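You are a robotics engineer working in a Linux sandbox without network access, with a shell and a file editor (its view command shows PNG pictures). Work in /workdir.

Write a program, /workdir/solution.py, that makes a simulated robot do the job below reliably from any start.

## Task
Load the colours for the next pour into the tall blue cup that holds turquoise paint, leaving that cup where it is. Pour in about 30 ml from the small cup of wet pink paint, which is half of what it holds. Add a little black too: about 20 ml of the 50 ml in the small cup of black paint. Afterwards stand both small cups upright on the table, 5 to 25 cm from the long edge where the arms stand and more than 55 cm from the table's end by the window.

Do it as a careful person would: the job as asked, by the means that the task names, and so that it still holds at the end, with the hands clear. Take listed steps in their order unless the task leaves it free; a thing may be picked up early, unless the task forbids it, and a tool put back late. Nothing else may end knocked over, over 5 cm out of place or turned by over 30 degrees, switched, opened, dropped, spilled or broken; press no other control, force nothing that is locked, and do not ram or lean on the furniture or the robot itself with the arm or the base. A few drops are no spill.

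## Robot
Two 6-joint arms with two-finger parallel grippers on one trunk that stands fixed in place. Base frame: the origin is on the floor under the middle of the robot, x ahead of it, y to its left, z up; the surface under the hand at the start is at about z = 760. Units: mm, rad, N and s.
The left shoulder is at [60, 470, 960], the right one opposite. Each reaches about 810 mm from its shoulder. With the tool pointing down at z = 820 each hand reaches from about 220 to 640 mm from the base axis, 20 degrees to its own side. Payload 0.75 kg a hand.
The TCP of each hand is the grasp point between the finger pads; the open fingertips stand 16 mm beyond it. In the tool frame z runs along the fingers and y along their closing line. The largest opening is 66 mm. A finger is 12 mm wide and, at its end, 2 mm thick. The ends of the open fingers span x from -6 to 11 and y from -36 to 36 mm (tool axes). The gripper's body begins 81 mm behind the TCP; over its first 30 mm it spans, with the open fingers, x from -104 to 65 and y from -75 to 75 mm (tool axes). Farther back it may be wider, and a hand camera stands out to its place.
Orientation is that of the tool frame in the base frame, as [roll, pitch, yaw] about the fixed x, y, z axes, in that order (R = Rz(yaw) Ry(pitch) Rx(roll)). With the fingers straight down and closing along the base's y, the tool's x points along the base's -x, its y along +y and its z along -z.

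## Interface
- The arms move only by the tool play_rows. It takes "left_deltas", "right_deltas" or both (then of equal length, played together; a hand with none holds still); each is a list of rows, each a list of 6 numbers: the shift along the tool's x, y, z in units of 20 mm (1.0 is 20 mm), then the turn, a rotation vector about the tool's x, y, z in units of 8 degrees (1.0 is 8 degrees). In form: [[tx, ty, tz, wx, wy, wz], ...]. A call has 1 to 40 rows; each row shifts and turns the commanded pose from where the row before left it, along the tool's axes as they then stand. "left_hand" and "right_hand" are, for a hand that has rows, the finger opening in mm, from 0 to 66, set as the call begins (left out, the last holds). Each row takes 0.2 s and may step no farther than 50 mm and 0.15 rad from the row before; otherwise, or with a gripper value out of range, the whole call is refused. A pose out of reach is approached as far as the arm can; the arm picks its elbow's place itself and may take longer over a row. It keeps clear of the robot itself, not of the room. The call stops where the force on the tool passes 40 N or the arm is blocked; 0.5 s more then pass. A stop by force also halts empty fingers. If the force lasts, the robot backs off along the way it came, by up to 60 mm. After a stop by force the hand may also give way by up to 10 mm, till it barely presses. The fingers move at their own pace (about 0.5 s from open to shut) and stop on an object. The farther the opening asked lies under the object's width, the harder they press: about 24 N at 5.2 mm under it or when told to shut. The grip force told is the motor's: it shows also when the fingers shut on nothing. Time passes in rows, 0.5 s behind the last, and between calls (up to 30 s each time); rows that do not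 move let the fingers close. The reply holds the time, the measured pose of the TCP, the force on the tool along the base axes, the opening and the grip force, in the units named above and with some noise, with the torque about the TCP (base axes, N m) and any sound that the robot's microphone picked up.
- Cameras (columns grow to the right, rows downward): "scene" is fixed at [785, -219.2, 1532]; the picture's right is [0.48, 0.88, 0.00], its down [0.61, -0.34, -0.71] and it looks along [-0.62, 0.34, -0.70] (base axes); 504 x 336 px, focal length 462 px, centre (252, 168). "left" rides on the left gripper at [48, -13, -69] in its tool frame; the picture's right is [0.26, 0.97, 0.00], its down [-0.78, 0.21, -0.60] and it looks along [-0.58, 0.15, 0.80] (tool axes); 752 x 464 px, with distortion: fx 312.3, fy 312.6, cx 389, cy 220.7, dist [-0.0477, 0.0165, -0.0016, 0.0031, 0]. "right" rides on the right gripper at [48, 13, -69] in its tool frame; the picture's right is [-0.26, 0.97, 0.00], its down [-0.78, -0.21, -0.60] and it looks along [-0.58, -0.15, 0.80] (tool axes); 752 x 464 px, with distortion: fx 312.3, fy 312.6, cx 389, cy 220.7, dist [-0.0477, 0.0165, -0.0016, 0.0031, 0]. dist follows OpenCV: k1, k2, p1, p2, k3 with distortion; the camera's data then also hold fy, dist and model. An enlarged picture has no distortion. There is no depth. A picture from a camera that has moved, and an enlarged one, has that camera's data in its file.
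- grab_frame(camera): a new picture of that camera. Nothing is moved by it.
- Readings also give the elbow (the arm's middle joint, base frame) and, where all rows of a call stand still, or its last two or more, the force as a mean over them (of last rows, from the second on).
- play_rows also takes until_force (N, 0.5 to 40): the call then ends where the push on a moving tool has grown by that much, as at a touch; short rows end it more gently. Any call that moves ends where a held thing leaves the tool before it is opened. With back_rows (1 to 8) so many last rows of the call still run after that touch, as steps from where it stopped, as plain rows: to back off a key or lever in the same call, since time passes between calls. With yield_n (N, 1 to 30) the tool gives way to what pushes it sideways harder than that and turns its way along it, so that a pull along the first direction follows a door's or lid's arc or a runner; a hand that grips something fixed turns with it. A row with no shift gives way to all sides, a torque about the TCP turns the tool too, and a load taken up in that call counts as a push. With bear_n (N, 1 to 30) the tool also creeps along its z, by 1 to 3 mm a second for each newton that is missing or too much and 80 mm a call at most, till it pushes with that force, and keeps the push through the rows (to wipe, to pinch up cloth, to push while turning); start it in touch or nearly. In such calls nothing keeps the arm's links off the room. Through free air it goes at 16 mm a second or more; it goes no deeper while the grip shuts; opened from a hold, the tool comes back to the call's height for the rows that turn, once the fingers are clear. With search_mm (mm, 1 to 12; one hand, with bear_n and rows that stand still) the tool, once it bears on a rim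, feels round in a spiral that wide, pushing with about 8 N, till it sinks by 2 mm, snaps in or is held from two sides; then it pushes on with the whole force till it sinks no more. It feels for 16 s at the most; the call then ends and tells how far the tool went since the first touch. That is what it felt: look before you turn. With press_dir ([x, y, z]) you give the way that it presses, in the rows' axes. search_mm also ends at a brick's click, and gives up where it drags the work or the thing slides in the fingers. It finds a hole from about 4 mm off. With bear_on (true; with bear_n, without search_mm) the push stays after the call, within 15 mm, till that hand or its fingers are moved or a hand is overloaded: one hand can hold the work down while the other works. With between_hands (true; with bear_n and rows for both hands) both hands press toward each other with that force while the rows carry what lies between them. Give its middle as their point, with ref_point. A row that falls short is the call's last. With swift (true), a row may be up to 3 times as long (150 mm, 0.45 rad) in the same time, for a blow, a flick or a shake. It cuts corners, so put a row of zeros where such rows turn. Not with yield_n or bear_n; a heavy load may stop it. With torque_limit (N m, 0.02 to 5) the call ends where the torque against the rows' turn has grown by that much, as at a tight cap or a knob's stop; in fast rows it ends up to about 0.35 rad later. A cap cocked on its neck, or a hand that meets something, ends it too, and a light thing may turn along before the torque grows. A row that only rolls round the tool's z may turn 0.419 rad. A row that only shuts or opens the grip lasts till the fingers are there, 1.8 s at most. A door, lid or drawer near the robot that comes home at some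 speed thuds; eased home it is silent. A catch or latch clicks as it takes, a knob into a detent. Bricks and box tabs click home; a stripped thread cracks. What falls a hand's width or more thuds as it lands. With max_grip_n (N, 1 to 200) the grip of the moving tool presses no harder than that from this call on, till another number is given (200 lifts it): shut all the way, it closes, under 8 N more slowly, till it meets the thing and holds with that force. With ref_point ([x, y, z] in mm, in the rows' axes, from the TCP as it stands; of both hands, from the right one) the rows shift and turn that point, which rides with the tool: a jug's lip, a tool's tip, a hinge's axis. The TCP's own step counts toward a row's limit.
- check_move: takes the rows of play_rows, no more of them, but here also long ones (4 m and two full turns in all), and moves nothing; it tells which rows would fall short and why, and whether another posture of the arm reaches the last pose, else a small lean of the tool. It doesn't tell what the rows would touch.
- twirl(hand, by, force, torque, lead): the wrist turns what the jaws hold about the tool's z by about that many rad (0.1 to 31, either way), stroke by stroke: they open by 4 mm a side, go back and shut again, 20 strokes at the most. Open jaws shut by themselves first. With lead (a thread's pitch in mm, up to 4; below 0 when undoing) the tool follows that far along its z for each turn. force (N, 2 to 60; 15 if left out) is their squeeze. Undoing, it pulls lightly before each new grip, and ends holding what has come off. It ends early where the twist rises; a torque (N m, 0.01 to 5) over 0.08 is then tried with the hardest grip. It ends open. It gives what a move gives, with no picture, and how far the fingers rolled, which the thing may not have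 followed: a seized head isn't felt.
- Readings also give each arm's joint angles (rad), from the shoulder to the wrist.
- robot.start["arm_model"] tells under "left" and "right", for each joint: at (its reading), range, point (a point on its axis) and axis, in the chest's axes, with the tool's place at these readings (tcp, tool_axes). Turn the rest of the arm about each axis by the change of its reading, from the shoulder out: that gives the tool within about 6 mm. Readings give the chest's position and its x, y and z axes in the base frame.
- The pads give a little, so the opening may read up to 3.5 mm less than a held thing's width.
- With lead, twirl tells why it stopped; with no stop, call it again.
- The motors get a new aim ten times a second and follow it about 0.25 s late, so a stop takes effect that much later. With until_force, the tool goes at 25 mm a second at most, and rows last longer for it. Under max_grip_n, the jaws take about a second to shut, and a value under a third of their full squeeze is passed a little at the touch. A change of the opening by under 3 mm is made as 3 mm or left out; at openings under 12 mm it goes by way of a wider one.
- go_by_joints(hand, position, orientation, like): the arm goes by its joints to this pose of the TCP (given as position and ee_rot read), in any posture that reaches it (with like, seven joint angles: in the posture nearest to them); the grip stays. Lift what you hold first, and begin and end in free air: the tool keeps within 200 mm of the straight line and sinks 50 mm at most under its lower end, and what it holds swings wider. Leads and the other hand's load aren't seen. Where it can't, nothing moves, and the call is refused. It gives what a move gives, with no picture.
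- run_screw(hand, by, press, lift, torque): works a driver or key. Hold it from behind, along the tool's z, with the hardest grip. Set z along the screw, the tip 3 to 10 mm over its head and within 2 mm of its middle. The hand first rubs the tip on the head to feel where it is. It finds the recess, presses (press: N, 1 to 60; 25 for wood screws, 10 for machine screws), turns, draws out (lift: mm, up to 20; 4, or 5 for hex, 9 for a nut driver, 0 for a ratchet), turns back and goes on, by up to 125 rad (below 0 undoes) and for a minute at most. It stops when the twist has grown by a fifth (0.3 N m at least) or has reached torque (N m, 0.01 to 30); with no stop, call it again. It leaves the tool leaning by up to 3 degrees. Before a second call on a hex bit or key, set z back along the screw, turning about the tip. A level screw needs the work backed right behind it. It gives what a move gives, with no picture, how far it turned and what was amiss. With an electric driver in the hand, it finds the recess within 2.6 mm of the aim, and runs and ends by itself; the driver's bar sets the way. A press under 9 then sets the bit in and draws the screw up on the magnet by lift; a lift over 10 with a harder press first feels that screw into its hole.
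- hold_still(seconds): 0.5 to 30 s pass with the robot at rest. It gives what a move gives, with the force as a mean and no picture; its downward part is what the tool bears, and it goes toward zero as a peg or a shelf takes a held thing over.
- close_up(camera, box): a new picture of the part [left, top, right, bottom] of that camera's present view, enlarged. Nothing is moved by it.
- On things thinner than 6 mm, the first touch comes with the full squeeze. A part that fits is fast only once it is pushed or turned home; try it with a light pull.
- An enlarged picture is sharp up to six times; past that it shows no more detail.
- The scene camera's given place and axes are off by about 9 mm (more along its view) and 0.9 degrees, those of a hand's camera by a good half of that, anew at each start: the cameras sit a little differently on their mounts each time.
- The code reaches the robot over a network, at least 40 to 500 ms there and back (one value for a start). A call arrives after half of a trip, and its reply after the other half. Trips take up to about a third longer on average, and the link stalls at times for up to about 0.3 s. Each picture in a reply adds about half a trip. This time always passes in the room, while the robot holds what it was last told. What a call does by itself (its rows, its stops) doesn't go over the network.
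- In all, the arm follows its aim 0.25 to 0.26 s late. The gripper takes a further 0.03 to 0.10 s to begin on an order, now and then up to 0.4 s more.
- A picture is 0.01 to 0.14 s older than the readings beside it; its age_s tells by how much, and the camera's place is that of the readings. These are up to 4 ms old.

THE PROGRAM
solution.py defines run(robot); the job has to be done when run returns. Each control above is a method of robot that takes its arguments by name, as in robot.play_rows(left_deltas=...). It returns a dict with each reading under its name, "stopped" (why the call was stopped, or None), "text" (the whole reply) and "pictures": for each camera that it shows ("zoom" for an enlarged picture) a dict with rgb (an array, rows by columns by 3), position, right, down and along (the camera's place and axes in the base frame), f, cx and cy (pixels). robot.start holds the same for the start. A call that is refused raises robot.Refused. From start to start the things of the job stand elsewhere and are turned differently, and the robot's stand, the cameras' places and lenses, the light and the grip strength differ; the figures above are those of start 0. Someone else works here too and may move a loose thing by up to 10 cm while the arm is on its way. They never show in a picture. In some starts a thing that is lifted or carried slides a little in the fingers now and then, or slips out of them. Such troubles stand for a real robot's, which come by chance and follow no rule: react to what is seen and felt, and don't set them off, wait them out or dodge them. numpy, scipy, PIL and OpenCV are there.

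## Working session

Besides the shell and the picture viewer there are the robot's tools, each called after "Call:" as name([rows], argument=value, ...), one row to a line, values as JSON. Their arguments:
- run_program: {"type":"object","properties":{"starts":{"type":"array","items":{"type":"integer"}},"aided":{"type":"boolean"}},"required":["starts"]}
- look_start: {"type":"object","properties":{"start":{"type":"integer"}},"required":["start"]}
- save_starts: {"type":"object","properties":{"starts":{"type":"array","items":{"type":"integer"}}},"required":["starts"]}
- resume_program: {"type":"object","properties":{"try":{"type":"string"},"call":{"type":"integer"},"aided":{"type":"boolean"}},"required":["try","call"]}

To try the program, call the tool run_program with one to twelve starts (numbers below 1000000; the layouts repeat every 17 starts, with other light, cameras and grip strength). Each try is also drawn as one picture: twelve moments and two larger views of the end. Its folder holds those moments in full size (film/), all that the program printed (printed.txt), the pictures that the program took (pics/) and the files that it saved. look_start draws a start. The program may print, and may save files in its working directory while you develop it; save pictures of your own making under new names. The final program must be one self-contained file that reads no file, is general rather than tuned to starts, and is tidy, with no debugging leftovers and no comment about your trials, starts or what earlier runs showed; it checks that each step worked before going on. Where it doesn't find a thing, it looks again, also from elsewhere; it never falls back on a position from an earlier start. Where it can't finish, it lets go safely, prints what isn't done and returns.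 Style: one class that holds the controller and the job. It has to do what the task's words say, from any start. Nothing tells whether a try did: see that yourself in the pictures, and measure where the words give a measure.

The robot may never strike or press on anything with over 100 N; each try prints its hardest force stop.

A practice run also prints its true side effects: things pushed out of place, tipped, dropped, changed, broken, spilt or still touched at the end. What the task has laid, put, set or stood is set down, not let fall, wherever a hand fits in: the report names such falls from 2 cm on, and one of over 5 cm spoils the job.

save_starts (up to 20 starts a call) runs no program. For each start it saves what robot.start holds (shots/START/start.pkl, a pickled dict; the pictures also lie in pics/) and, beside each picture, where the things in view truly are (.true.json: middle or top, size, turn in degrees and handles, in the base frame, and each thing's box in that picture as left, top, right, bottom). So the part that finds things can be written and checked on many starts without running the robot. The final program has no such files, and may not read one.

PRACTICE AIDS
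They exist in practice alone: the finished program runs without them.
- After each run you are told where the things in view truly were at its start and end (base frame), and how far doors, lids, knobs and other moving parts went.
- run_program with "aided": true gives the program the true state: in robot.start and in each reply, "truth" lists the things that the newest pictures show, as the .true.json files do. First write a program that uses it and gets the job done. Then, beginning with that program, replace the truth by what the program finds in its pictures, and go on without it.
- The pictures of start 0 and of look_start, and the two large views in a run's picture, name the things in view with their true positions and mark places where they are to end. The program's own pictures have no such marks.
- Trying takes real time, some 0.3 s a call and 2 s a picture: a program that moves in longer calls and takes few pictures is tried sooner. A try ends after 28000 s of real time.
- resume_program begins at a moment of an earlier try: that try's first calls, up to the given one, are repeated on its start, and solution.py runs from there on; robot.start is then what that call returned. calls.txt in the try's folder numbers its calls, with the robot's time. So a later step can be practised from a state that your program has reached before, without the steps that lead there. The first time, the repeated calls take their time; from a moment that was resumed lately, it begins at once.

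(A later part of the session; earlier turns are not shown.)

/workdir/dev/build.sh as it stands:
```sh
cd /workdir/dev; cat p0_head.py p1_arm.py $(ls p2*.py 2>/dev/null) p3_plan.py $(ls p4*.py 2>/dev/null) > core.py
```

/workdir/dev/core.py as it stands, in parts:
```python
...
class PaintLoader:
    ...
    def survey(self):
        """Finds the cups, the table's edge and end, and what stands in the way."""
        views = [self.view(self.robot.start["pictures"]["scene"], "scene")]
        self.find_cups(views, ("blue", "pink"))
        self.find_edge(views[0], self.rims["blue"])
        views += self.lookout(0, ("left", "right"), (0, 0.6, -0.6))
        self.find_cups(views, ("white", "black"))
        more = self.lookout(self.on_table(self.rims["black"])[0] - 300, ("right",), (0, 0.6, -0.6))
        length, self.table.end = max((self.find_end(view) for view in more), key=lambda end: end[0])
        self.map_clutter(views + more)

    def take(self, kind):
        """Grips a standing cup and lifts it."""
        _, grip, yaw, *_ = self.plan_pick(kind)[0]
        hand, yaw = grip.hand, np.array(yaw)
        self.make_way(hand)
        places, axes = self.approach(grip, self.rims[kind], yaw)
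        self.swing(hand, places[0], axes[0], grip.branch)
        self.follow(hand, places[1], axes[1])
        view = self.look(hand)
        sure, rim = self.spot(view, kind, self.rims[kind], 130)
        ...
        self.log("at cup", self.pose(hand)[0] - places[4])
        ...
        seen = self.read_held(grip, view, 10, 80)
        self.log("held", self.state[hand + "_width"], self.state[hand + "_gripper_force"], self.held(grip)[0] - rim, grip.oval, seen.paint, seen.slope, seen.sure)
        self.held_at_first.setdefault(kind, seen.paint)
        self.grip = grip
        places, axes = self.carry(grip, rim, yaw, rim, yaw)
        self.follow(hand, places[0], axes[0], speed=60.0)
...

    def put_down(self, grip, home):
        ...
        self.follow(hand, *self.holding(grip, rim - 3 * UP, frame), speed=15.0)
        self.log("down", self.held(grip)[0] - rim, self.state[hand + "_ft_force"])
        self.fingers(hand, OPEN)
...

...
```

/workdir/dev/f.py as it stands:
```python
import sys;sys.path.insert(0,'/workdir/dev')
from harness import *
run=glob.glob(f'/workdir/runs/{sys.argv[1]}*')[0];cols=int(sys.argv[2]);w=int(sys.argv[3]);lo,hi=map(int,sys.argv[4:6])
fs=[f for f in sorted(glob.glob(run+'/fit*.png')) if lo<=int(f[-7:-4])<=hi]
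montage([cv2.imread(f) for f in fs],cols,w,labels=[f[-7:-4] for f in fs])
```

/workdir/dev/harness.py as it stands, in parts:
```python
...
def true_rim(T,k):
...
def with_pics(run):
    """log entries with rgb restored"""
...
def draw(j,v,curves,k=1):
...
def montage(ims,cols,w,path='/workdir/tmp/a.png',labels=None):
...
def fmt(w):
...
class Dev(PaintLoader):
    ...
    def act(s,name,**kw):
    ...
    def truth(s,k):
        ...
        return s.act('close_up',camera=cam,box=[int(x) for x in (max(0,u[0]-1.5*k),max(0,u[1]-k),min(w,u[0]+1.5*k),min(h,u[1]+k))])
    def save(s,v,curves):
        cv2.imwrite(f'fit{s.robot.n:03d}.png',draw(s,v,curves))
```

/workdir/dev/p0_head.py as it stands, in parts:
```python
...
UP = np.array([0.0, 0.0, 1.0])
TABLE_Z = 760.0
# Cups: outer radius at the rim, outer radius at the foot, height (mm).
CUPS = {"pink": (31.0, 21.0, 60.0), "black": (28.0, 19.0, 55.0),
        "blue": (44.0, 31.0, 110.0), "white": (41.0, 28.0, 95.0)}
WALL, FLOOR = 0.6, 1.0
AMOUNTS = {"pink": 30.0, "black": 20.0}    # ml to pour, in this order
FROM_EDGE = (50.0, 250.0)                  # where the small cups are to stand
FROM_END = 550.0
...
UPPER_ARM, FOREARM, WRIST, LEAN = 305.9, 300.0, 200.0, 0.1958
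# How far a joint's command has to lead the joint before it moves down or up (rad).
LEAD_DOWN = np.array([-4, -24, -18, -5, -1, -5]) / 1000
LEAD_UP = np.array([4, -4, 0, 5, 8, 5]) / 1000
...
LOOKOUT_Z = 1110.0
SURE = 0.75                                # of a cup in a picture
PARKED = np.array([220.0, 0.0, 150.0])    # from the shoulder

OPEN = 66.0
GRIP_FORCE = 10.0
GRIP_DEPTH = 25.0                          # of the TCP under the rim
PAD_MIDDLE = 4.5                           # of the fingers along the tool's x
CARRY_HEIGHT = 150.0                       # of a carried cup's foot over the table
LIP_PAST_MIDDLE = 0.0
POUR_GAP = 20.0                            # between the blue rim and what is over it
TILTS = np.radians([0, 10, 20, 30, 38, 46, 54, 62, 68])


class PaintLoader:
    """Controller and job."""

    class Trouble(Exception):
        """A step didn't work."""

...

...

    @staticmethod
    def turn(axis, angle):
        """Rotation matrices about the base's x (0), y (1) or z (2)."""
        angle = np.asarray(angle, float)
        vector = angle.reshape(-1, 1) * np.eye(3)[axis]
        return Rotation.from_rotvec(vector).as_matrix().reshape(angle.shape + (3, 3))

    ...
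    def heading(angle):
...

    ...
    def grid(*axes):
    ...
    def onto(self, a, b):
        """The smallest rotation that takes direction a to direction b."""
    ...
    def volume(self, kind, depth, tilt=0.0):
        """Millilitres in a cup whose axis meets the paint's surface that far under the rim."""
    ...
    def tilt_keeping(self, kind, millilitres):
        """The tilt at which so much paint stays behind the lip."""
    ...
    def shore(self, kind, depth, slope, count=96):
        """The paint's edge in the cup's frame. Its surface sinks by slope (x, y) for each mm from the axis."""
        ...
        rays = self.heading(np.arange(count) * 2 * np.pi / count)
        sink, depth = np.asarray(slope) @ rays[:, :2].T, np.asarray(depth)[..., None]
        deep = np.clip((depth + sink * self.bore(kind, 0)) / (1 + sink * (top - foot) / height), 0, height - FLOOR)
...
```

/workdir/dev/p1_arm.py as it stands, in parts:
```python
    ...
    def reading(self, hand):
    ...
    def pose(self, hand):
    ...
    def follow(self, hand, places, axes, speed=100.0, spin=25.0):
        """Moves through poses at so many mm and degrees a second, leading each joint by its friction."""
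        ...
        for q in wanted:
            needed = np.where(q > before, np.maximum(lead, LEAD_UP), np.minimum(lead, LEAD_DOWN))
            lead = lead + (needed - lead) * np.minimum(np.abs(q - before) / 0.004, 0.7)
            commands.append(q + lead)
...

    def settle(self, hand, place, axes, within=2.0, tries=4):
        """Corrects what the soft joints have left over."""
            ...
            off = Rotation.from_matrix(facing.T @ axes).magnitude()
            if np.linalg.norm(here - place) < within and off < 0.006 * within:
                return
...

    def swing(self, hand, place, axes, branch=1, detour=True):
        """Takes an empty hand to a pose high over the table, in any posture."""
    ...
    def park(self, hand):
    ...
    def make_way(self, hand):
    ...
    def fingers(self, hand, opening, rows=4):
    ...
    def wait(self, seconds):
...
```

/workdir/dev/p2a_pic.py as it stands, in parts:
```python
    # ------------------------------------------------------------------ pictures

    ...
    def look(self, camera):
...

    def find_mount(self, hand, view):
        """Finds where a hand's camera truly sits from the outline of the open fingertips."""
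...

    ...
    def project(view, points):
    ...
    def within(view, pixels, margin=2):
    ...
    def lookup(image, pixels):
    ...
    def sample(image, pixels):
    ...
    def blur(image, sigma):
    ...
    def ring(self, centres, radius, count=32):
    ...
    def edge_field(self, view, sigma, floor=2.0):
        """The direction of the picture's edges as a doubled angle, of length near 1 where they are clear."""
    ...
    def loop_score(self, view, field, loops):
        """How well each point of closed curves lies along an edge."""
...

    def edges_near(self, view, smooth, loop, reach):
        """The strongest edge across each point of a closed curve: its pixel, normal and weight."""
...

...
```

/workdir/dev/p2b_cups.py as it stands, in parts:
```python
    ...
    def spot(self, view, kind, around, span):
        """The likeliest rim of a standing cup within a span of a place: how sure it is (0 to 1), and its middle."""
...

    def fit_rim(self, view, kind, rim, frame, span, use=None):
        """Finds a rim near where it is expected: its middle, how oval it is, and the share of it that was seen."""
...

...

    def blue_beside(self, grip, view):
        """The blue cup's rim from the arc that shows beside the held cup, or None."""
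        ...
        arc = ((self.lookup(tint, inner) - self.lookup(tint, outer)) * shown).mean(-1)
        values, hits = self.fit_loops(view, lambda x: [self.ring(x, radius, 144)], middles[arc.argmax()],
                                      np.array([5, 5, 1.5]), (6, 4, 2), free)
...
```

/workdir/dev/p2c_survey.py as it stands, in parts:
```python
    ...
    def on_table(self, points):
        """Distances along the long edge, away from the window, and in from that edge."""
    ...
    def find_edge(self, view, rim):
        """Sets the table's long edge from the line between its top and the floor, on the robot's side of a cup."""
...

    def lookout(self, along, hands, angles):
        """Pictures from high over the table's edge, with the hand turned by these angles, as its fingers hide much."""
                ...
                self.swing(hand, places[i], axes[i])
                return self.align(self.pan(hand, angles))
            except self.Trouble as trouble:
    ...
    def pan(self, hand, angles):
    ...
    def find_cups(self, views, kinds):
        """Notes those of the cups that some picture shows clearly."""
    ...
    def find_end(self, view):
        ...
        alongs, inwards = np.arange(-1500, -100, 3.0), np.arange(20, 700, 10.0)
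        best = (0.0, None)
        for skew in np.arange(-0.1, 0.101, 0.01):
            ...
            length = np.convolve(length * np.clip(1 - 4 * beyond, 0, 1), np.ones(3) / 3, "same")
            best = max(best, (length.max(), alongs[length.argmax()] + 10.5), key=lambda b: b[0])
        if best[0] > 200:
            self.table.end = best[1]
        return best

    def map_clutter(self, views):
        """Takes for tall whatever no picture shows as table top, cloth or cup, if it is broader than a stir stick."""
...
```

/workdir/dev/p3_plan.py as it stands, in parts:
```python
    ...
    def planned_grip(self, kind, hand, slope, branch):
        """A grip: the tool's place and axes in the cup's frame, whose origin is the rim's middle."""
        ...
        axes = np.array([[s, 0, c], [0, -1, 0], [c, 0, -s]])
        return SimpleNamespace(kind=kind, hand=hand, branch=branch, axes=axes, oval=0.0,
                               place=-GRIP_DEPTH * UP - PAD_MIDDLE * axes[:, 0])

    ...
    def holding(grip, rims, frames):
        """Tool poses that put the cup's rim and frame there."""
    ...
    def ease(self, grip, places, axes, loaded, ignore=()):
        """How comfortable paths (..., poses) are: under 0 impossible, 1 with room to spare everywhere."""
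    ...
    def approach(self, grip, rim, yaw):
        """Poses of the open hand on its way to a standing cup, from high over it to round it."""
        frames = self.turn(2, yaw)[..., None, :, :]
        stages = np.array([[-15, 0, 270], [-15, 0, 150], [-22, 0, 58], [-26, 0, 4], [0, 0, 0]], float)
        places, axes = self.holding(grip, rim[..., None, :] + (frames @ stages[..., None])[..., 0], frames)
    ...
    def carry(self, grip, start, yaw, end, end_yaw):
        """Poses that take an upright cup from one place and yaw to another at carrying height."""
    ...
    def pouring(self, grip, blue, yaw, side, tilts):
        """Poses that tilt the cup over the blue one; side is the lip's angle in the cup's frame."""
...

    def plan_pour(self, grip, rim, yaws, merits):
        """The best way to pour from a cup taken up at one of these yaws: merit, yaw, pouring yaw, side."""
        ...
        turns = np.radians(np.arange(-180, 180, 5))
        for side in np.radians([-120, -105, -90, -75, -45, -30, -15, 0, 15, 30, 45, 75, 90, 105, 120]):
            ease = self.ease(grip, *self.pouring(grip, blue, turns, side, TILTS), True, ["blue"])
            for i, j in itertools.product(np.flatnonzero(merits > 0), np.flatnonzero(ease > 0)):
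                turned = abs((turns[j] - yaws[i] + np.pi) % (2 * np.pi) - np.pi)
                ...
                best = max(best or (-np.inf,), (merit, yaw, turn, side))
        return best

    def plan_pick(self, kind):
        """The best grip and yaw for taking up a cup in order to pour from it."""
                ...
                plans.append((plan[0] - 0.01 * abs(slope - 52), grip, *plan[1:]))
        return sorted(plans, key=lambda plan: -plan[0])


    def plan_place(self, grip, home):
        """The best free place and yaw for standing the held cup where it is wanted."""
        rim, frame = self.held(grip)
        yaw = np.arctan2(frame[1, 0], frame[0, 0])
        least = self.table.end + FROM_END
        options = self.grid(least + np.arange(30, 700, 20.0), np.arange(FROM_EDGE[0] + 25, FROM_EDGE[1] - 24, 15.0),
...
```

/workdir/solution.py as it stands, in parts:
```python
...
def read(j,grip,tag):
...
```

View /workdir/tmp/a.png

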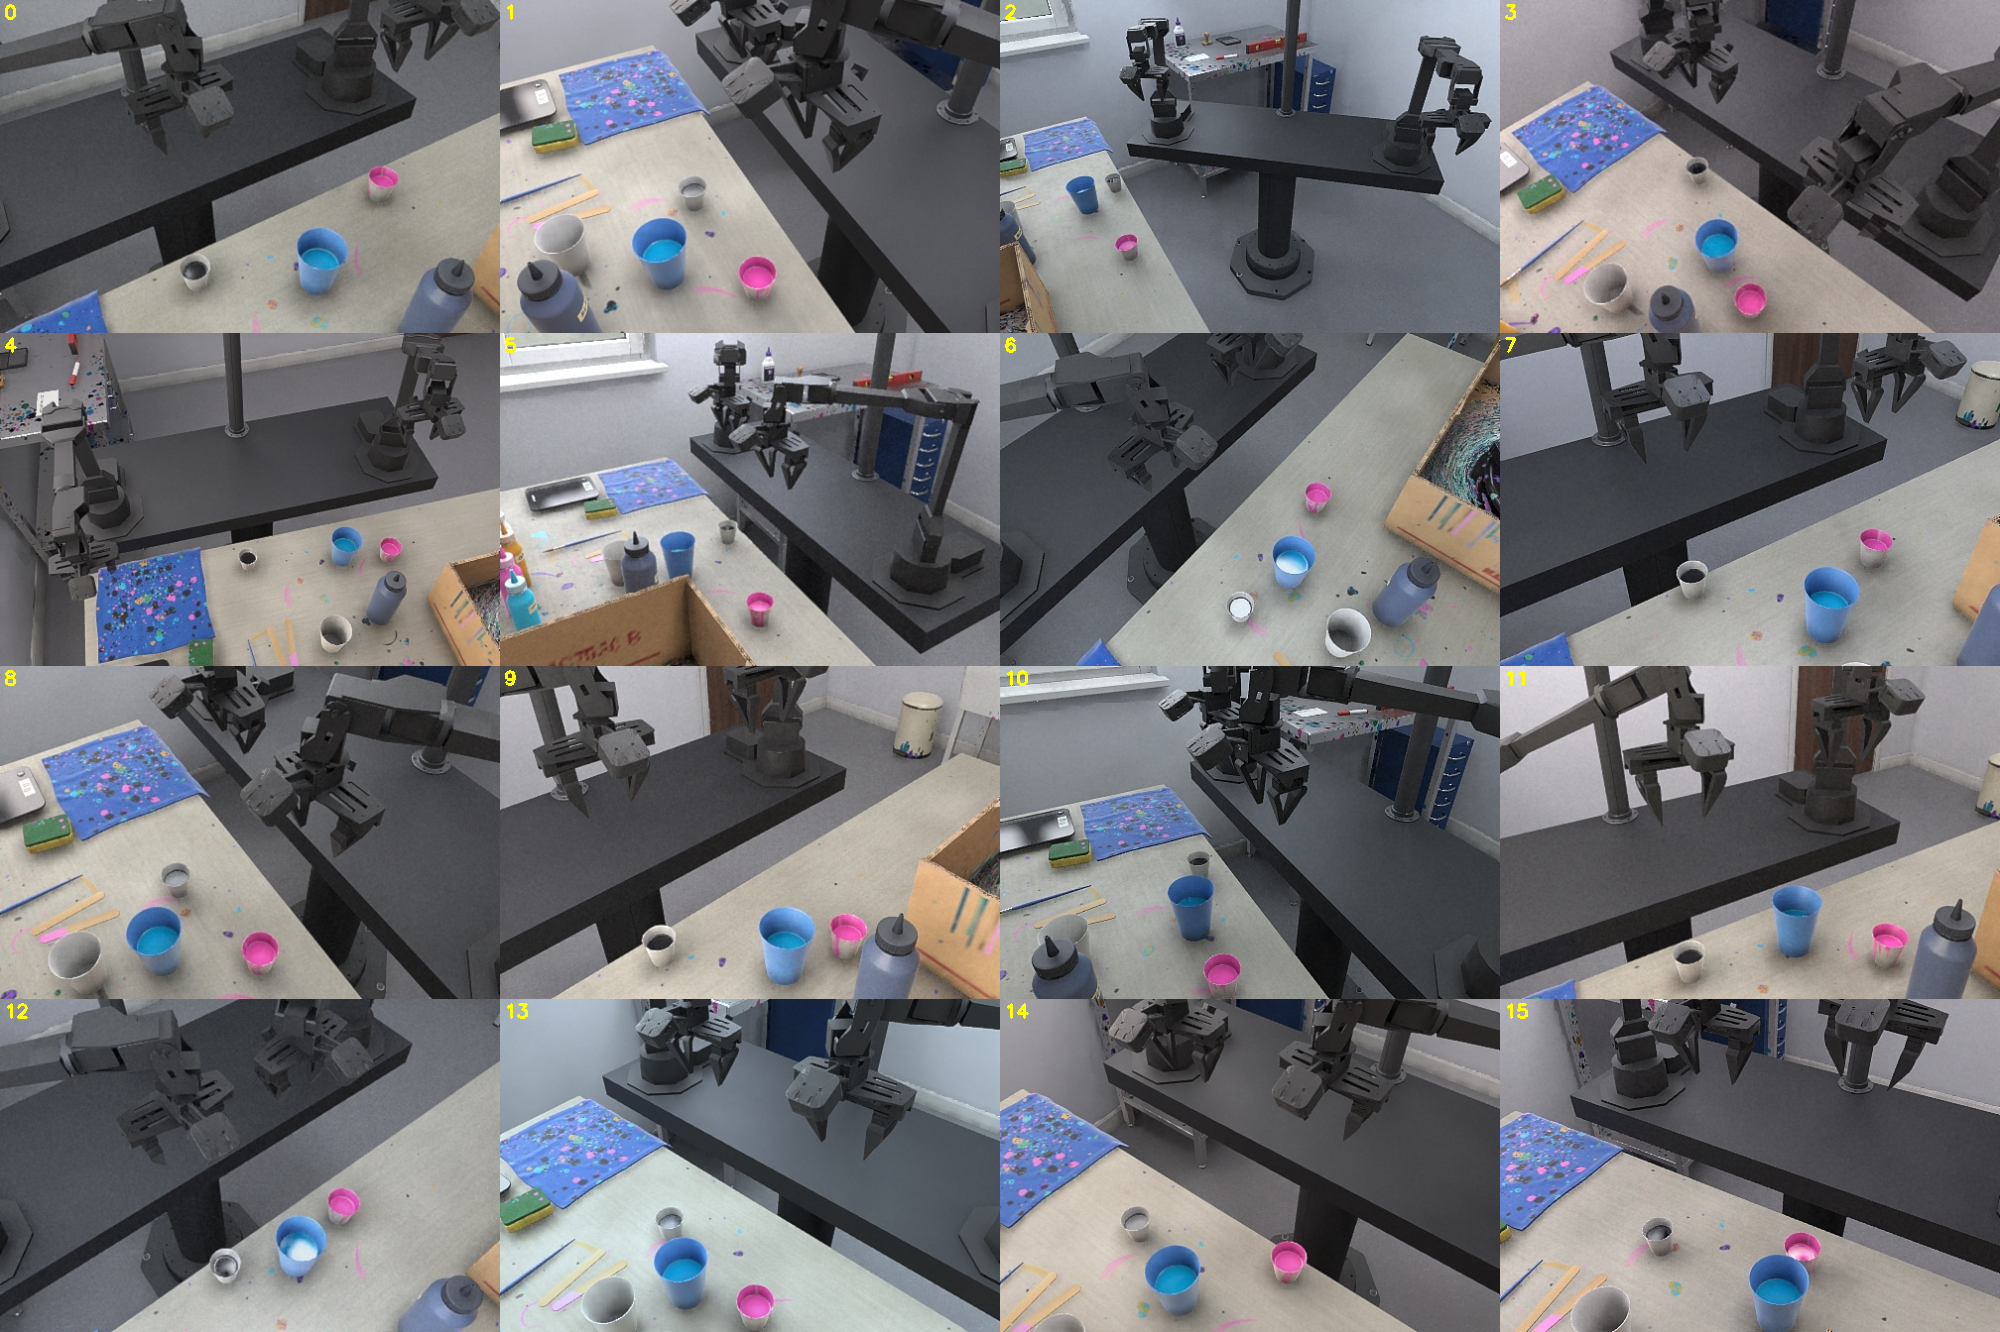

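```bash
cd /workdir; python - <<'E'
import re
def sub(path,a,b,n=1):
    s=open(path).read();assert s.count(a)>=1,(path,a);open(path,'w').write(s.replace(a,b) if n==0 else s.replace(a,b,n))
def between(path,a,b,new):
    s=open(path).read();i=s.index(a);k=s.index(b,i) if b else len(s);open(path,'w').write(s[:i]+new+s[k:])
open('dev/ed.py','w').write('''def sub(path,a,b,n=1):
    path='/workdir/dev/'+path;s=open(path).read();assert s.count(a)>=1,(path,a);open(path,'w').write(s.replace(a,b) if n==0 else s.replace(a,b,n))
def between(path,a,b,new):
    path='/workdir/dev/'+path;s=open(path).read();i=s.index(a);k=s.index(b,i) if b else len(s);open(path,'w').write(s[:i]+new+s[k:])
''')
E
mkdir -p old; cp dev/*.py old/; cd dev; python - <<'E'
from ed import *
between('p0_head.py','# How far a joint','STAND =','''# How far a joint's command has to lead the joint before it moves down or up (rad),
# and what each mm of the wrist's reach adds to that at the shoulder.
LEADS = np.array([[-4, -2, -16, -6, -3, -4], [4, 8, 2, 6, 5, 5]]) / 1000
LEADS_BY_REACH = np.outer([-0.092, -0.026], np.eye(6)[1]) / 1000
''')
between('p0_head.py','OPEN = 66.0','\n\nclass','''OPEN = 66.0
GRIP_FORCE = 10.0
GRIP_DEPTH = 21.0                          # of the pads under the rim
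GRIP_PAST_MIDDLE = 2.0
PAD_MIDDLE = 4.5                           # of the fingers along the tool's x
CARRY_HEIGHT = 150.0                       # of a carried cup's foot over the table
LIP_PAST_MIDDLE = 3.0
POUR_GAP = 20.0                            # between the blue rim and what is over it
TILTS = np.radians([0, 10, 20, 30, 38, 46, 54, 62, 68])
# A lean that lets the hand's camera see the blue cup beside the held one.
PEEK_SIDE = {"left": np.radians(-50), "right": np.radians(50)}
PEEK_TILTS = np.radians([0, 12, 25])
MOVED = 35.0                               # a cup that far from where it was seen has been moved
CLOSE_ENOUGH = 2.0                         # ml
''')
sub('p0_head.py','''sink, depth = np.asarray(slope) @ rays[:, :2].T''','''sink, depth = np.asarray(slope) @ rays[:, :2].T''')
sub('p1_arm.py','''            needed = np.where(q > before, np.maximum(lead, LEAD_UP), np.minimum(lead, LEAD_DOWN))
''','''            down, up = LEADS + LEADS_BY_REACH * (UPPER_ARM * np.sin(q[1] + LEAN) + FOREARM * np.sin(q[1] + q[2]))
            needed = np.where(q > before, np.maximum(lead, up), np.minimum(lead, down))
''')
sub('p1_arm.py','within=2.0, tries=4','within=3.0, tries=2')
sub('p1_arm.py','off < 0.006 * within','off < 0.01 * within')

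# pictures
between('p2a_pic.py','    def edges_near','ZZZ' and None,'''    def edges_near(self, view, image, loop, reach):
        """The strongest edge across each point of a closed curve: its pixel, normal and weight.

        In an image of one channel only edges count that are brighter inside the curve.
        """
        pixels = self.project(view, loop)
        normals = self.normals(pixels)[:, None]
        steps = np.linspace(-reach, reach, 41)
        across = pixels[:, None] + normals * steps[:, None]
        along = normals[..., ::-1] * [1, -1]
        change = sum(self.sample(image, across + normals / 2 + k * along)
                     - self.sample(image, across - normals / 2 + k * along) for k in (-2, 0, 2)) / 3
        strength = change if image.ndim == 2 else np.sqrt((change**2).mean(-1))
        best = (strength * np.exp(-0.5 * (steps / reach)**2)).argmax(1)
        each = np.arange(len(best))
        weight = np.clip(strength[each, best] / 3 - 0.3, 0, 1) * (best > 0) * (best < 40)
        return across[each, best], normals[:, 0], weight * self.within(view, pixels, reach)

    def fit_loops(self, view, images, loops, start, slack, reaches, first=None, usable=None):
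        """Fits closed curves to the edges of an image each.

        Returns their parameters and, for each curve, the share of its visible part that lies on an edge.
        """
        values, curves = start, first or loops(start)
        for reach in reaches:
            edges = [self.edges_near(view, image, curve, reach) for image, curve in zip(images, curves)]
            found, normals, weight = map(np.array, zip(*edges))
            if usable is not None:
                weight = weight * self.lookup(usable, found)

            def misses(x):
                return ((self.project(view, np.array(loops(x))) - found) * normals).sum(-1)

            values = least_squares(lambda x: np.append(misses(x) * weight, (x - start) / slack), values,
                                   loss="cauchy", f_scale=0.8, x_scale=slack, max_nfev=20).x
            curves = loops(values)
        hits = (np.abs(misses(values)) < 1.5) & (weight > 0.3)
        return values, hits.mean(1) / np.maximum(self.within(view, found).mean(1), 0.6)

''')
sub('p2a_pic.py','''    def find_mount(''','''    def enlarge(self, camera, view, around, radius):
        """A closer picture of a ring that a view shows."""
        pixels = self.project(view, self.ring(around, radius))
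        box = np.clip([pixels.min(0), pixels.max(0)], 0, view.image.shape[1::-1])
        reply = self.act("close_up", camera=camera, box=box.astype(int).ravel().tolist())
        return self.view(reply["pictures"]["zoom"], camera)

    def find_mount(''')

between('p2b_cups.py','    def fit_rim','    def blue_beside','''    def fit_rim(self, view, kind, rim, frame, span):
        """Finds a rim near where it is expected: its middle, how oval it is, and the share of it that was seen."""
        radius = CUPS[kind][0] - WALL / 2
        pixel = np.linalg.norm(rim - view.place) / view.focal[0]
        step = max(span / 11, pixel)
        shifts = self.grid(*[np.arange(-span, span + 0.1, step)] * 2, np.arange(-16, 16.1, 2)) @ frame.T
        loops = (rim + shifts)[:, None] + self.ring(np.zeros(3), radius) @ frame.T
        score = self.loop_score(view, self.edge_field(view, max(1, 0.5 * step / pixel)), loops).mean(-1)
        circle = self.ring(np.zeros(3), radius, 96)
        reaches = np.maximum(np.array([1.5, 0.8, 0.3]) * step / pixel, [4, 3, 2])
        smooth, fits = self.blur(view.image, 1.0), []
        for _ in range(4):
            shift = shifts[score.argmax()]
            score[np.linalg.norm(shifts - shift, axis=1) < 2.1 * step] = -1
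            values, hits = self.fit_loops(view, [smooth], lambda x: [x[:3] + circle * [1 + x[3], 1 - x[3], 1] @ frame.T],
                                          np.append(rim + shift, 0), np.array([5, 5, 5, 0.02]), reaches)
            fits.append((values[:3], values[3], hits[0]))
        return max(fits, key=lambda fit: fit[2])

    def paint_shade(self, view, kind):
        """The picture as one channel that is brighter on the paint than on the wall, with the glints taken out."""
        if kind == "pink":
            shade = np.log(np.maximum(view.image[..., 0] - 0.18 * view.image[..., 1], 20))
        else:
            disc = cv2.getStructuringElement(cv2.MORPH_ELLIPSE, (13, 13))
            shade = -np.log(cv2.morphologyEx(self.blur(view.image.mean(-1), 0.7), cv2.MORPH_OPEN, disc) + 20)
        return self.blur(100 * shade, 1.0)

    @staticmethod
    def leaning(lean):
        return Rotation.from_rotvec([*lean, 0]).as_matrix()

    def read_cup(self, view, kind, rim, frame, span, standing):
        """A small cup from close above: its rim's middle, its frame and its millilitres; None if it isn't there.

        The paint in a standing cup is square to the cup's axis; in a held one it is level.
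        """
        rim, oval, seen = self.fit_rim(view, kind, rim, frame, span)
        if seen < 0.4:
            return None
        top, _, height = CUPS[kind]
        circle = self.ring(np.zeros(3), top - WALL / 2, 128)

        def loops(x):
            axes = self.leaning(x[3:5]) @ frame
            edge = self.shore(kind, x[5], [0, 0] if standing else axes[2, :2] / axes[2, 2], 128)
            return [x[:3] + curve * (1 + x[6] * (1 + curve[:, 2:] / height) * [1, -1, 0]) @ axes.T
                    for curve in (circle, edge)]

        shade = self.paint_shade(view, kind)
        rise = np.stack([cv2.Sobel(shade, -1, 1, 0), cv2.Sobel(shade, -1, 0, 1)], -1) / 8
        step = 1.5 * np.linalg.norm(rim - height / 2 * UP - view.place) / view.focal[0]
        shifts = self.grid(*[np.arange(-5, 5.01, step)] * 2, [0])
        options = []
        for depth in np.arange(0.2 * height, 0.9 * height, 1.5 * step):
            edge = loops(np.array([*rim, 0, 0, depth, oval]))[1]
            pixels = self.project(view, edge[::2])
            moves = self.project(view, edge.mean(0) + shifts) - self.project(view, edge.mean(0))
            score = np.tanh((self.lookup(rise, pixels + moves[:, None]) * self.normals(pixels)).sum(-1) / 6).mean(-1)
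            options.append((score.max(), depth, edge + shifts[score.argmax()]))
        clear, depth, edge = max(options, key=lambda option: option[0])
        start = np.array([*rim, 0, 0, depth, oval])
        values, hits = self.fit_loops(view, [self.blur(view.image, 1.0), shade], loops, start,
                                      np.array([5, 5, 5, 0.1, 0.1, 3, 0.02]), (4, 3, 2.5), [loops(start)[0], edge])
        axes = self.leaning(values[3:5]) @ frame
        self.debug = loops(values), [o[:2] for o in options], hits, values
        return SimpleNamespace(rim=values[:3], frame=axes, sure=clear,
                               paint=self.volume(kind, values[5], 0 if standing else np.arccos(min(axes[2, 2], 1))))

    def held(self, grip):
        """The held cup's rim and frame, by the hand's reading."""
        place, axes = self.pose(grip.hand)
        frame = axes @ grip.axes.T
        return place - frame @ grip.place, frame

''')
between('p2b_cups.py','        values, hits = self.fit_loops(view, lambda x: [self.ring(x, radius, 144)]',None,'''        values, hits = self.fit_loops(view, [self.blur(view.image, 1.0)], lambda x: [self.ring(x, radius, 144)],
                                      middles[arc.argmax()], np.array([5, 5, 1.5]), (6, 4, 2), usable=free)
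        self.log("arc", arc.max(), hits[0])
        return values if min(arc.max(), hits[0]) > 0.15 else None

''')
sub('p0_head.py','''    @staticmethod
    def unit(''','''    @staticmethod
    def yaw_of(frame):
        return np.arctan2(frame[1, 0], frame[0, 0])

    @staticmethod
    def unit(''')
sub('p3_plan.py','''axes=axes, oval=0.0,
                               place=-GRIP_DEPTH * UP - PAD_MIDDLE * axes[:, 0])''','''axes=axes, width=None,
                               place=np.array([GRIP_PAST_MIDDLE, 0, -GRIP_DEPTH]) - PAD_MIDDLE * axes[:, 0])''')
sub('p3_plan.py','[-22, 0, 58], [-26, 0, 4]','[-20, 0, 56], [-30, 0, 4]')
sub('p3_plan.py','''    def plan_pour(''','''    def peeking(self, grip, blue, yaw):
        return self.pouring(grip, blue + 15 * UP, yaw, PEEK_SIDE[grip.hand], PEEK_TILTS)

    def plan_pour(''')
sub('p3_plan.py','''        for side in np.radians([-120''','''        peek = self.ease(grip, *self.peeking(grip, blue, turns), True, ["blue"])
        turns, peek = turns[peek > 0], peek[peek > 0]
        for side in np.radians([-120''')
sub('p3_plan.py','''            ease = self.ease(grip, *self.pouring(grip, blue, turns, side, TILTS), True, ["blue"])
''','''            ease = np.minimum(self.ease(grip, *self.pouring(grip, blue, turns, side, TILTS), True, ["blue"]), 2 * peek)
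''')
sub('p3_plan.py','''        turns, peek = turns[peek > 0], peek[peek > 0]
''','''        turns, peek = turns[peek > 0], peek[peek > 0]
        if not len(turns):
            return None
''')
sub('p3_plan.py','''        return sorted(plans, key=lambda plan: -plan[0])

''','''        if not plans:
            raise self.Trouble(f"no hand can take the {kind} cup and pour from it")
        return max(plans, key=lambda plan: plan[0])
''')
sub('p3_plan.py','''    def plan_place(self, grip, home):''','''    def plan_place(self, grip):''')
sub('p3_plan.py','''        yaw = np.arctan2(frame[1, 0], frame[0, 0])
        least''','''        yaw, home = self.yaw_of(frame), self.rims[grip.kind]
        least''')
E
cat > p4_job.py <<'E'
    # ------------------------------------------------------------------ finding things

    def survey(self):
        """Finds the cups, the table's edge and end, and what stands in the way."""
        views = [self.view(self.robot.start["pictures"]["scene"], "scene")]
        for hand in (*self.shoulder, None):
            self.find_cups(views, [kind for kind in ("blue", "pink") if kind not in self.rims])
            for view, rim in itertools.product(views, list(self.rims.values())):
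                if self.table is None:
                    self.find_edge(view, rim)
            if self.table is not None or hand is None:
                break
            self.park(hand)
            views += [self.look("scene"), *self.pan(hand, PANS)]
        if self.table is None:
            raise self.Trouble("the table's long edge wasn't found")
        views += self.lookout(0, self.shoulder)
        self.find_cups(views, [kind for kind in CUPS if kind not in self.rims])
        views += self.search()
        nearest = min(self.on_table(rim)[0] for rim in self.rims.values())
        for toward in (300, 450, 150):
            more = self.lookout(nearest - toward, self.shoulder)
            views += more
            length, end = max(map(self.find_end, more), default=(0, 0))
            if length > 200:
                self.table.end = end
                break
        self.map_clutter(views)

    def search(self):
        """Looks from more and more places until the three cups of the job are known. Returns the pictures."""
        views = []
        for along in (None, 0, -250, 250, -500, 500):
            if {"blue", *AMOUNTS} <= set(self.rims):
                break
            views += [self.look("scene")] if along is None else self.lookout(along, self.shoulder)
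            self.find_cups(views[-len(PANS):], [kind for kind in CUPS if kind not in self.rims])
        missing = {"blue", *AMOUNTS} - set(self.rims)
        if missing:
            raise self.Trouble(f"no standing {' or '.join(sorted(missing))} cup was found")
        return views

    def notice_moves(self):
        """Notes the cups that the scene camera now shows somewhere else."""
        view = self.look("scene")
        for kind in ("blue", *AMOUNTS):
            if self.grip is None or kind != self.grip.kind:
                sure, rim = self.spot(view, kind, self.rims[kind], 140)
                self.log("scene", kind, sure, rim - self.rims[kind])
                if sure > SURE + 0.05 and np.linalg.norm(rim - self.rims[kind]) > MOVED:
                    self.rims[kind] = rim

    def note(self, kind, rim):
        """Notes where a hand finds a cup. A small difference comes from the cameras, and moves all that they saw."""
        shift = rim - self.rims[kind]
        if np.hypot(*shift[:2]) > MOVED:
            shift[:2] = 0
        self.shift += shift
        self.table.origin += shift
        self.rims = {other: rim if other == kind else known + shift for other, known in self.rims.items()}

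    # ------------------------------------------------------------------ taking a cup

    def hover(self, kind):
        """Brings a hand over a cup, planning anew if it has been moved. Returns the grip, its yaw and the rim."""
        for _ in range(3):
            _, grip, yaw, *_ = self.plan_pick(kind)
            self.log("plan", kind, grip.hand, grip.branch, np.degrees([yaw, *_]))
            self.make_way(grip.hand)
            places, axes = self.approach(grip, self.rims[kind], yaw)
            self.swing(grip.hand, places[0], axes[0], grip.branch)
            self.grip = grip
            sure, rim = self.spot(self.look(grip.hand), kind, self.rims[kind], 150)
            self.log("high", sure, rim - self.rims[kind])
            if sure < SURE or np.linalg.norm(rim - self.rims[kind]) < 1.5 * MOVED:
                self.follow(grip.hand, places[1], axes[1])
                view = self.look(grip.hand)
                sure, rim = self.spot(view, kind, self.rims[kind], 130)
                self.log("low", sure, rim - self.rims[kind])
                if sure < SURE:
                    raise self.Trouble(f"the {kind} cup isn't where it was")
                if np.linalg.norm(rim - self.rims[kind]) < 1.5 * MOVED:
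                    return grip, yaw, self.fit_rim(view, kind, rim, np.eye(3), 10)[0]
            self.withdraw()
            self.rims[kind] = rim
        raise self.Trouble(f"the {kind} cup keeps moving")

    def read_standing(self, grip, rim, span):
        """Measures the standing cup under the open hand, and by it how the hand truly leans."""
        hand, frame = grip.hand, self.turn(2, self.yaw_of(self.held(grip)[1]))
        view = self.look(hand)
        cup = self.read_cup(view, grip.kind, rim, frame, span, standing=True)
        if cup is None:
            raise self.Trouble(f"the {grip.kind} cup doesn't stand under the hand")
        self.show("standing", view, cup, rim)
        lean = cup.frame @ frame.T
        if cup.sure > 0.4 and lean[2, 2] > 0.98:
            place = self.pose(hand)[0]
            self.level[hand] = lean.T @ self.level[hand]
            cup.rim = place + (cup.rim - place) @ lean
        return cup

    def take(self, kind):
        """Grips a standing cup and lifts it."""
        self.notice_moves()
        grip, yaw, rim = self.hover(kind)
        hand = grip.hand
        places, axes = self.approach(grip, rim, yaw)
        self.follow(hand, places[2], axes[2], speed=70.0)
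        rim = self.read_standing(grip, rim, 16).rim
        places, axes = self.approach(grip, rim, yaw)
        self.follow(hand, places[3], axes[3], speed=50.0)
        self.settle(hand, places[3], axes[3])
        for _ in range(4):
            places, axes = self.approach(grip, rim, yaw)
            self.follow(hand, places[4], axes[4], speed=30.0)
            rim, _, seen = self.fit_rim(self.look(hand), kind, rim, np.eye(3), 12)
            self.log("at cup", self.held(grip)[0] - rim, seen)
            if seen < 0.4:
                raise self.Trouble(f"the {kind} cup isn't between the fingers")
            if np.linalg.norm(self.held(grip)[0] - rim) < 4:
                break
        cup = self.read_cup(self.look(hand), kind, rim, self.turn(2, yaw), 6, standing=True); self.show("open", None, cup, rim)
        self.note(kind, rim)
        self.squeeze(grip)
        self.regard(grip, rim, self.turn(2, yaw))
        self.measure(grip)
        self.follow(hand, *self.holding(grip, rim + 15 * UP, self.turn(2, yaw)), speed=25.0)
        self.measure(grip)
        places, axes = self.carry(grip, rim, yaw, rim, yaw)
        self.follow(hand, places[0], axes[0], speed=60.0)

    def squeeze(self, grip):
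        """Shuts the fingers on the cup."""
        self.fingers(grip.hand, 0, rows=7)
        width = self.state[grip.hand + "_width"]
        self.log("shut", width, self.state[grip.hand + "_gripper_force"])
        if width < 2 * CUPS[grip.kind][1] - 4:
            raise self.Trouble(f"the fingers didn't get the {grip.kind} cup")
        grip.width = width
        if FIXED:
            self.fingers(grip.hand, width - 1.5, rows=3)

    def regard(self, grip, rim, frame):
        """Notes how the cup sits in the hand."""
        place, axes = self.pose(grip.hand)
        grip.place, grip.axes = (place - rim) @ frame, frame.T @ axes

    def measure(self, grip):
        """Looks into the upright held cup. Notes where it has slid to, and returns its millilitres."""
        rim, frame = self.held(grip)
        for _ in range(3):
            view = self.look(grip.hand)
            cup = self.read_cup(view, grip.kind, rim, frame, 13, standing=False)
            self.show("held", view, cup, rim)
            if cup is not None and cup.sure > 0.35:
                slid = np.linalg.norm(cup.rim - rim) > 2.5
                self.regard(grip, cup.rim, cup.frame if slid else frame)
                if FIXED and self.state[grip.hand + "_gripper_force"] < 5:
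                    self.squeeze(grip)
                return cup.paint
            self.wait(1.5)
        raise self.Trouble(f"the {grip.kind} cup isn't seen clearly in the fingers")

    # ------------------------------------------------------------------ pouring

    def lacking(self, kind):
        return AMOUNTS[kind] - self.poured[kind]

    def go_to_blue(self, grip):
        """Carries the cup over the blue one. Returns the yaw and the side to pour at."""
        self.notice_moves()
        rim, frame = self.held(grip)
        yaw = self.yaw_of(frame)
        plan = self.plan_pour(grip, rim, np.array([yaw]), np.ones(1))
        if plan is None:
            raise self.Trouble("the blue cup is out of this grip's reach")
        _, _, turn, side = plan
        self.log("pour plan", plan[0], np.degrees(plan[1:]))
        over = self.rims["blue"] - CUPS[grip.kind][0] * self.heading(turn + side)
        self.follow(grip.hand, *self.carry(grip, rim, yaw, over, turn))
        return turn, side

    def peek(self, grip, yaw):
        """Leans the cup to see where the blue one is now."""
        places, axes = self.peeking(grip, self.rims["blue"], yaw)
        self.follow(grip.hand, places, axes, speed=60.0, spin=20.0)
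        view = self.look(grip.hand)
        blue = self.blue_beside(grip, view)
        self.show_blue(view, blue)
        self.follow(grip.hand, places[::-1], axes[::-1], speed=60.0, spin=20.0)
        return blue

    def tip(self, grip, yaw, side, begins, tilt):
        """Tilts the cup to where the paint begins to run, gently on to the full tilt, and back upright."""
        def way(start, end):
            return self.pouring(grip, self.rims["blue"], yaw, side, np.linspace(start, end, 7))

        before = min(begins, tilt) - np.radians(8)
        self.follow(grip.hand, *way(0, before), speed=60.0, spin=20.0)
        rim, frame = self.held(grip)
        self.log("lip err", self.pose(grip.hand)[0] - way(0, before)[0][-1])
        found, _, seen = self.fit_rim(self.look(grip.hand), grip.kind, rim, frame, 6)
        self.log("before", found - rim, seen)
        steady = seen > 0.4 and np.linalg.norm(found - rim) < 3
        if steady:
            self.follow(grip.hand, *way(before, tilt), speed=40.0, spin=8.0)
            self.wait(2.0)
            self.at_tilt(grip, tilt, way(0, tilt)[0][-1])
        reached = np.arccos(self.held(grip)[1][2, 2])
        self.follow(grip.hand, *way(reached, 0), speed=60.0, spin=20.0)
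        return reached if steady else None

    def pour(self, grip):
        """Pours in rounds, each aimed by what the one before has left in the cup."""
        kind = grip.kind
        self.held_at_first.setdefault(kind, self.measure(grip))
        goal = self.held_at_first[kind] - AMOUNTS[kind]
        extra, over = -np.radians(2), None
        for _ in range(9):
            if over is None:
                over = self.go_to_blue(grip)
            blue = self.peek(grip, over[0])
            if blue is None:
                raise self.Trouble("the blue cup isn't under the hand")
            moved = np.linalg.norm(blue - self.rims["blue"]) > MOVED
            self.note("blue", blue)
            if moved:
                over = None
                continue
            paint = self.measure(grip)
            reached = self.tip(grip, *over, self.tilt_keeping(kind, paint) + extra, self.tilt_keeping(kind, goal) + extra)
            self.wait(1.0)
            left = self.measure(grip)
            self.poured[kind] = self.held_at_first[kind] - left
            self.log("round", kind, "poured", self.poured[kind], "extra", np.degrees(extra))
            if self.lacking(kind) < CLOSE_ENOUGH:
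                return
            if reached is not None:
                extra = np.clip(reached - self.tilt_keeping(kind, left), extra + np.radians(0.7), extra + np.radians(5))
        raise self.Trouble(f"the {kind} paint didn't run as it should")

    # ------------------------------------------------------------------ setting a cup down

    def put_down(self, grip):
        """Stands the upright held cup where it is wanted, or else back where it stood."""
        hand = grip.hand
        start, frame = self.held(grip)
        plan = self.plan_place(grip) if self.table.end is not None else None
        rim, yaw = plan[1:] if plan else (self.rims[grip.kind], grip.yaw)
        self.log("place", plan[0], self.on_table(rim) - [self.table.end, 0], np.degrees(yaw))
        self.follow(hand, *self.carry(grip, start, self.yaw_of(frame), rim, yaw))
        frame = self.turn(2, yaw)
        self.follow(hand, *self.holding(grip, rim + 30 * UP, frame), speed=70.0)
        try:
            self.measure(grip)
        except self.Trouble as trouble:
            print(f"Setting the cup down by feel, as {trouble}.")
        for below in (7, 13, 19):
            self.follow(hand, *self.holding(grip, rim + np.outer([8 - below, -below], UP), frame), speed=15.0)
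            self.log("down", self.held(grip)[0] - rim, self.state[hand + "_ft_force"], self.state[hand + "_width"])
            if self.held(grip)[0][2] > rim[2] - below + 3:
                break
        self.rims[grip.kind] = np.append(self.held(grip)[0][:2], rim[2])
        self.withdraw(check=True)

    def withdraw(self, check=False):
        """Opens the hand and backs it up out of the cups' way."""
        grip = self.grip
        if self.state[grip.hand + "_width"] < OPEN - 1:
            self.fingers(grip.hand, OPEN)
        grip.width = None
        rim, frame = self.held(grip)
        rim[2] = min(rim[2], self.rims[grip.kind][2] + 20)
        places, axes = self.approach(grip, rim, self.yaw_of(frame))
        for stage in (3, 2, 1, 0):
            if places[stage, 2] > self.pose(grip.hand)[0][2] - 3:
                self.follow(grip.hand, places[stage], axes[stage], speed=40.0 if stage > 1 else 100.0)
            if check and stage == 2:
                self.rims[grip.kind] = self.read_standing(grip, rim, 16).rim
        self.grip = None

    def recover(self):
        """After trouble: stands a cup that is still held on the table, and takes the hand away."""
        grip = self.grip
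        if grip is None:
            return
        if grip.width and self.state[grip.hand + "_width"] > 2 * CUPS[grip.kind][1] - 4:
            rim, frame = self.held(grip)
            upright = self.onto(frame[:, 2], UP) @ frame
            rim[2] = TABLE_Z + CARRY_HEIGHT + CUPS[grip.kind][2]
            self.follow(grip.hand, *self.holding(grip, rim, upright), speed=60.0)
            self.put_down(grip)
        else:
            self.withdraw()

    # ------------------------------------------------------------------ the job

    def in_place(self, kind):
        along, inward = self.on_table(self.rims[kind])
        return (self.table.end is not None and along - self.table.end > FROM_END + 15
                and FROM_EDGE[0] + 10 < inward < FROM_EDGE[1] - 10)

    def load(self, kind):
        """Takes a cup, pours what is still lacking and stands it in its place, trying again after trouble."""
        for _ in range(5):
            try:
                self.recover()
                self.search()
                self.take(kind)
                if self.lacking(kind) >= CLOSE_ENOUGH:
                    self.pour(self.grip)
                self.put_down(self.grip)
                return
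            except self.Trouble as trouble:
                print(f"Trying again, as {trouble}.")
        raise self.Trouble(f"the {kind} cup gave trouble too often")

    def work(self):
        try:
            self.survey()
            self.log("survey", self.table.end, *[self.on_table(r) for r in self.rims.values()])
            for kind in AMOUNTS:
                self.load(kind)
            for hand in self.shoulder:
                self.park(hand)
            self.notice_moves()
        except self.Trouble as trouble:
            print(f"Giving up, as {trouble}.")
            self.recover()
        print(self.poured, [self.in_place(kind) for kind in AMOUNTS])

    def log(self, *words):
        pass

    show = show_blue = at_tilt = log
E
python - <<'E'
from ed import *
sub('p0_head.py','SURE = 0.75 ','PANS = (0, 0.6, -0.6)\nFIXED = False\nSURE = 0.75 ')
sub('p0_head.py','''CUPS = {"pink": (31.0, 21.0, 60.0), "black": (28.0, 19.0, 55.0),
        "blue": (44.0, 31.0, 110.0), "white": (41.0, 28.0, 95.0)}''','''CUPS = {"blue": (44.0, 31.0, 110.0), "pink": (31.0, 21.0, 60.0),
        "white": (41.0, 28.0, 95.0), "black": (28.0, 19.0, 55.0)}''')
sub('p2c_survey.py','def lookout(self, along, hands, angles)','def lookout(self, along, hands)')
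sub('p2c_survey.py','self.pan(hand, angles))','self.pan(hand, PANS))')
sub('p2c_survey.py','''        if best[0] > 200:
            self.table.end = best[1]
        return best''','''        return best''')
sub('p2c_survey.py','best = (0.0, None)','best = (0.0, 0.0)')
sub('p2c_survey.py',', key=lambda b: b[0])',')')
sub('p4_job.py','            self.grip = grip\n','            self.grip, grip.yaw = grip, yaw\n')
sub('p3_plan.py','''        frames = self.turn(2, yaw)[..., None, :, :]''','''        frames = self.turn(2, yaw)[..., None, :, :]''')
between('harness.py','    def save(s,v,curves)',None,'''    def save(s,v,curves):
        cv2.imwrite(f'fit{s.robot.n:03d}.jpg',draw(s,v,curves))
    def read_cup(s,view,kind,rim,frame,span,standing):
        s.last=view
        pickle.dump((s.robot.n,SimpleNamespace(**{**vars(view),'image':view.image.astype(np.uint8)}),kind,rim,frame,span,standing,s.truth(kind)),open('cups.pkl','ab'))
        return super().read_cup(view,kind,rim,frame,span,standing)
    def show(s,tag,v,cup,rim):
        g=s.grip;h=g.hand
        if cup is None: s.log(tag,'NOT SEEN');s.save(s.last,[]);return
        loops,opt,hits,x=s.debug;t=s.truth(g.kind)
        s.log(tag,'ml %.1f sure %.2f'%(cup.paint,cup.sure),hits,'moved',(cup.rim-rim)@cup.frame,'lean',np.degrees(x[3:5]),'ov %.3f'%x[6],'w %.1f F %.1f'%(s.state[h+'_width'],s.state[h+'_gripper_force']),*(['true tilt',t[1],'err',cup.rim-cup.frame[:,2]*CUPS[g.kind][2]/2-t[0]] if t else []))
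        s.save(s.last,[(loops[0][::2],(0,255,255)),(loops[1][::2],(0,255,0))])
    def show_blue(s,v,b):
        s.log('blue',None if b is None else b-s.rims['blue'],*(['err',b-true_rim(s.T,'blue')] if b is not None and s.truth('blue') else []))
        s.save(v,[(s.ring(b,44,72),(0,255,255))] if b is not None else [])
    def at_tilt(s,g,tilt,P):
        v=s.look(g.hand);rim,fr=s.held(g);t=s.truth(g.kind)
        s.log('tilt %.1f read %.1f'%(np.degrees(tilt),np.degrees(np.arccos(fr[2,2]))),'true',t and t[1],'pos',s.pose(g.hand)[0]-P,*(['off blue',(rim-fr[:,2]*CUPS[g.kind][2]/2-t[0])-(s.rims['blue']-true_rim(s.T,'blue'))] if t else []))
        s.save(v,[(rim+s.ring(np.zeros(3),CUPS[g.kind][0],48)@fr.T,(0,255,255)),(s.ring(s.rims['blue'],44,72),(0,255,0))])
''')
sub('f.py',"'/fit*.png'","'/fit*.???'")
E
sh build.sh; cd ..; cat > tmp/u4.py <<'E'
import sys,time;sys.path.insert(0,'/workdir/dev')
from harness import *
L=with_pics('010');j=PaintLoader(SimpleNamespace(start=L[0][3]));j.mount['left']=np.array([-5.3,2.3,9.]);ims=[]
for n,nm,kw,d in L:
    j.state.update(d)
    if n in (28,31,35,56,58,62,83,86,90,111,113,117):
        kind='pink' if n<70 else 'black';g=j.planned_grip(kind,'left',np.radians(52),1);g.place[2]-=6;g.place[0]-=5 if n<100 else 10
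        rim,fr=j.held(g);j.level['left']=j.onto(fr[:,2],UP)@j.level['left'];rim,fr=j.held(g)
        v=j.view(d['pictures']['left'],'left');t=time.time();c=j.read_cup(v,kind,rim,fr,13,False)
        if c is None: print(n,None);continue
        loops,opt,hits,x=j.debug;print(n,'%.1f %.2f'%(c.paint,c.sure),fmt(hits),fmt((c.rim-rim)@fr),fmt(np.degrees(x[3:5])),'%.3f %.1fs'%(x[6],time.time()-t))
        ims.append(draw(j,v,[(loops[0][::2],(0,255,255)),(loops[1][::2],(0,255,0))])[:,130:650])
montage(ims,4,500)
E
python tmp/u4.py
```

```text
28 58.5 0.73 [0.97 1.  ] [-0.8  0.9 -3.2] [6.2 0.2] 0.041 0.5s
31 59.4 0.71 [0.86 0.98] [-4.1  1.4  1.8] [5.8 0.7] 0.036 0.5s
35 56.6 0.75 [0.93 0.98] [-4.9  1.8  1.7] [4.6 2. ] 0.039 0.5s
56 30.9 0.65 [0.92 0.76] [-5.8  0.   2.1] [ 0.47 -0.93] 0.027 0.5s
58 25.6 0.59 [0.95 0.45] [-7.1 -0.6  1.8] [-1.8  -0.87] 0.021 0.5s
62 26.2 0.60 [0.98 0.55] [-5.7  0.6  4.8] [ 2.8 -0.7] 0.034 0.5s
83 49.0 0.80 [0.94 0.61] [ 2.2 -1.  -2. ] [ 2.2 -0.7] 0.013 0.5s
86 49.1 0.83 [0.94 0.72] [ 2.1 -1.  -2.2] [ 2.1 -1. ] 0.013 0.4s
90 46.9 0.77 [0.95 0.86] [ 3.2  0.1 -1.6] [6.  1.2] 0.030 0.5s
111 38.0 0.47 [0.78 0.31] [ 6.  -4.6  4.9] [9.7 6.7] 0.078 0.5s
113 47.3 0.38 [0.82 0.19] [ 3.4 -7.1  3.4] [1.7 3.1] 0.029 0.5s
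117 25.9 0.49 [0.62 0.33] [ -1.2 -12.3  10.8] [-11.2 -16.4] -0.136 0.5s
```

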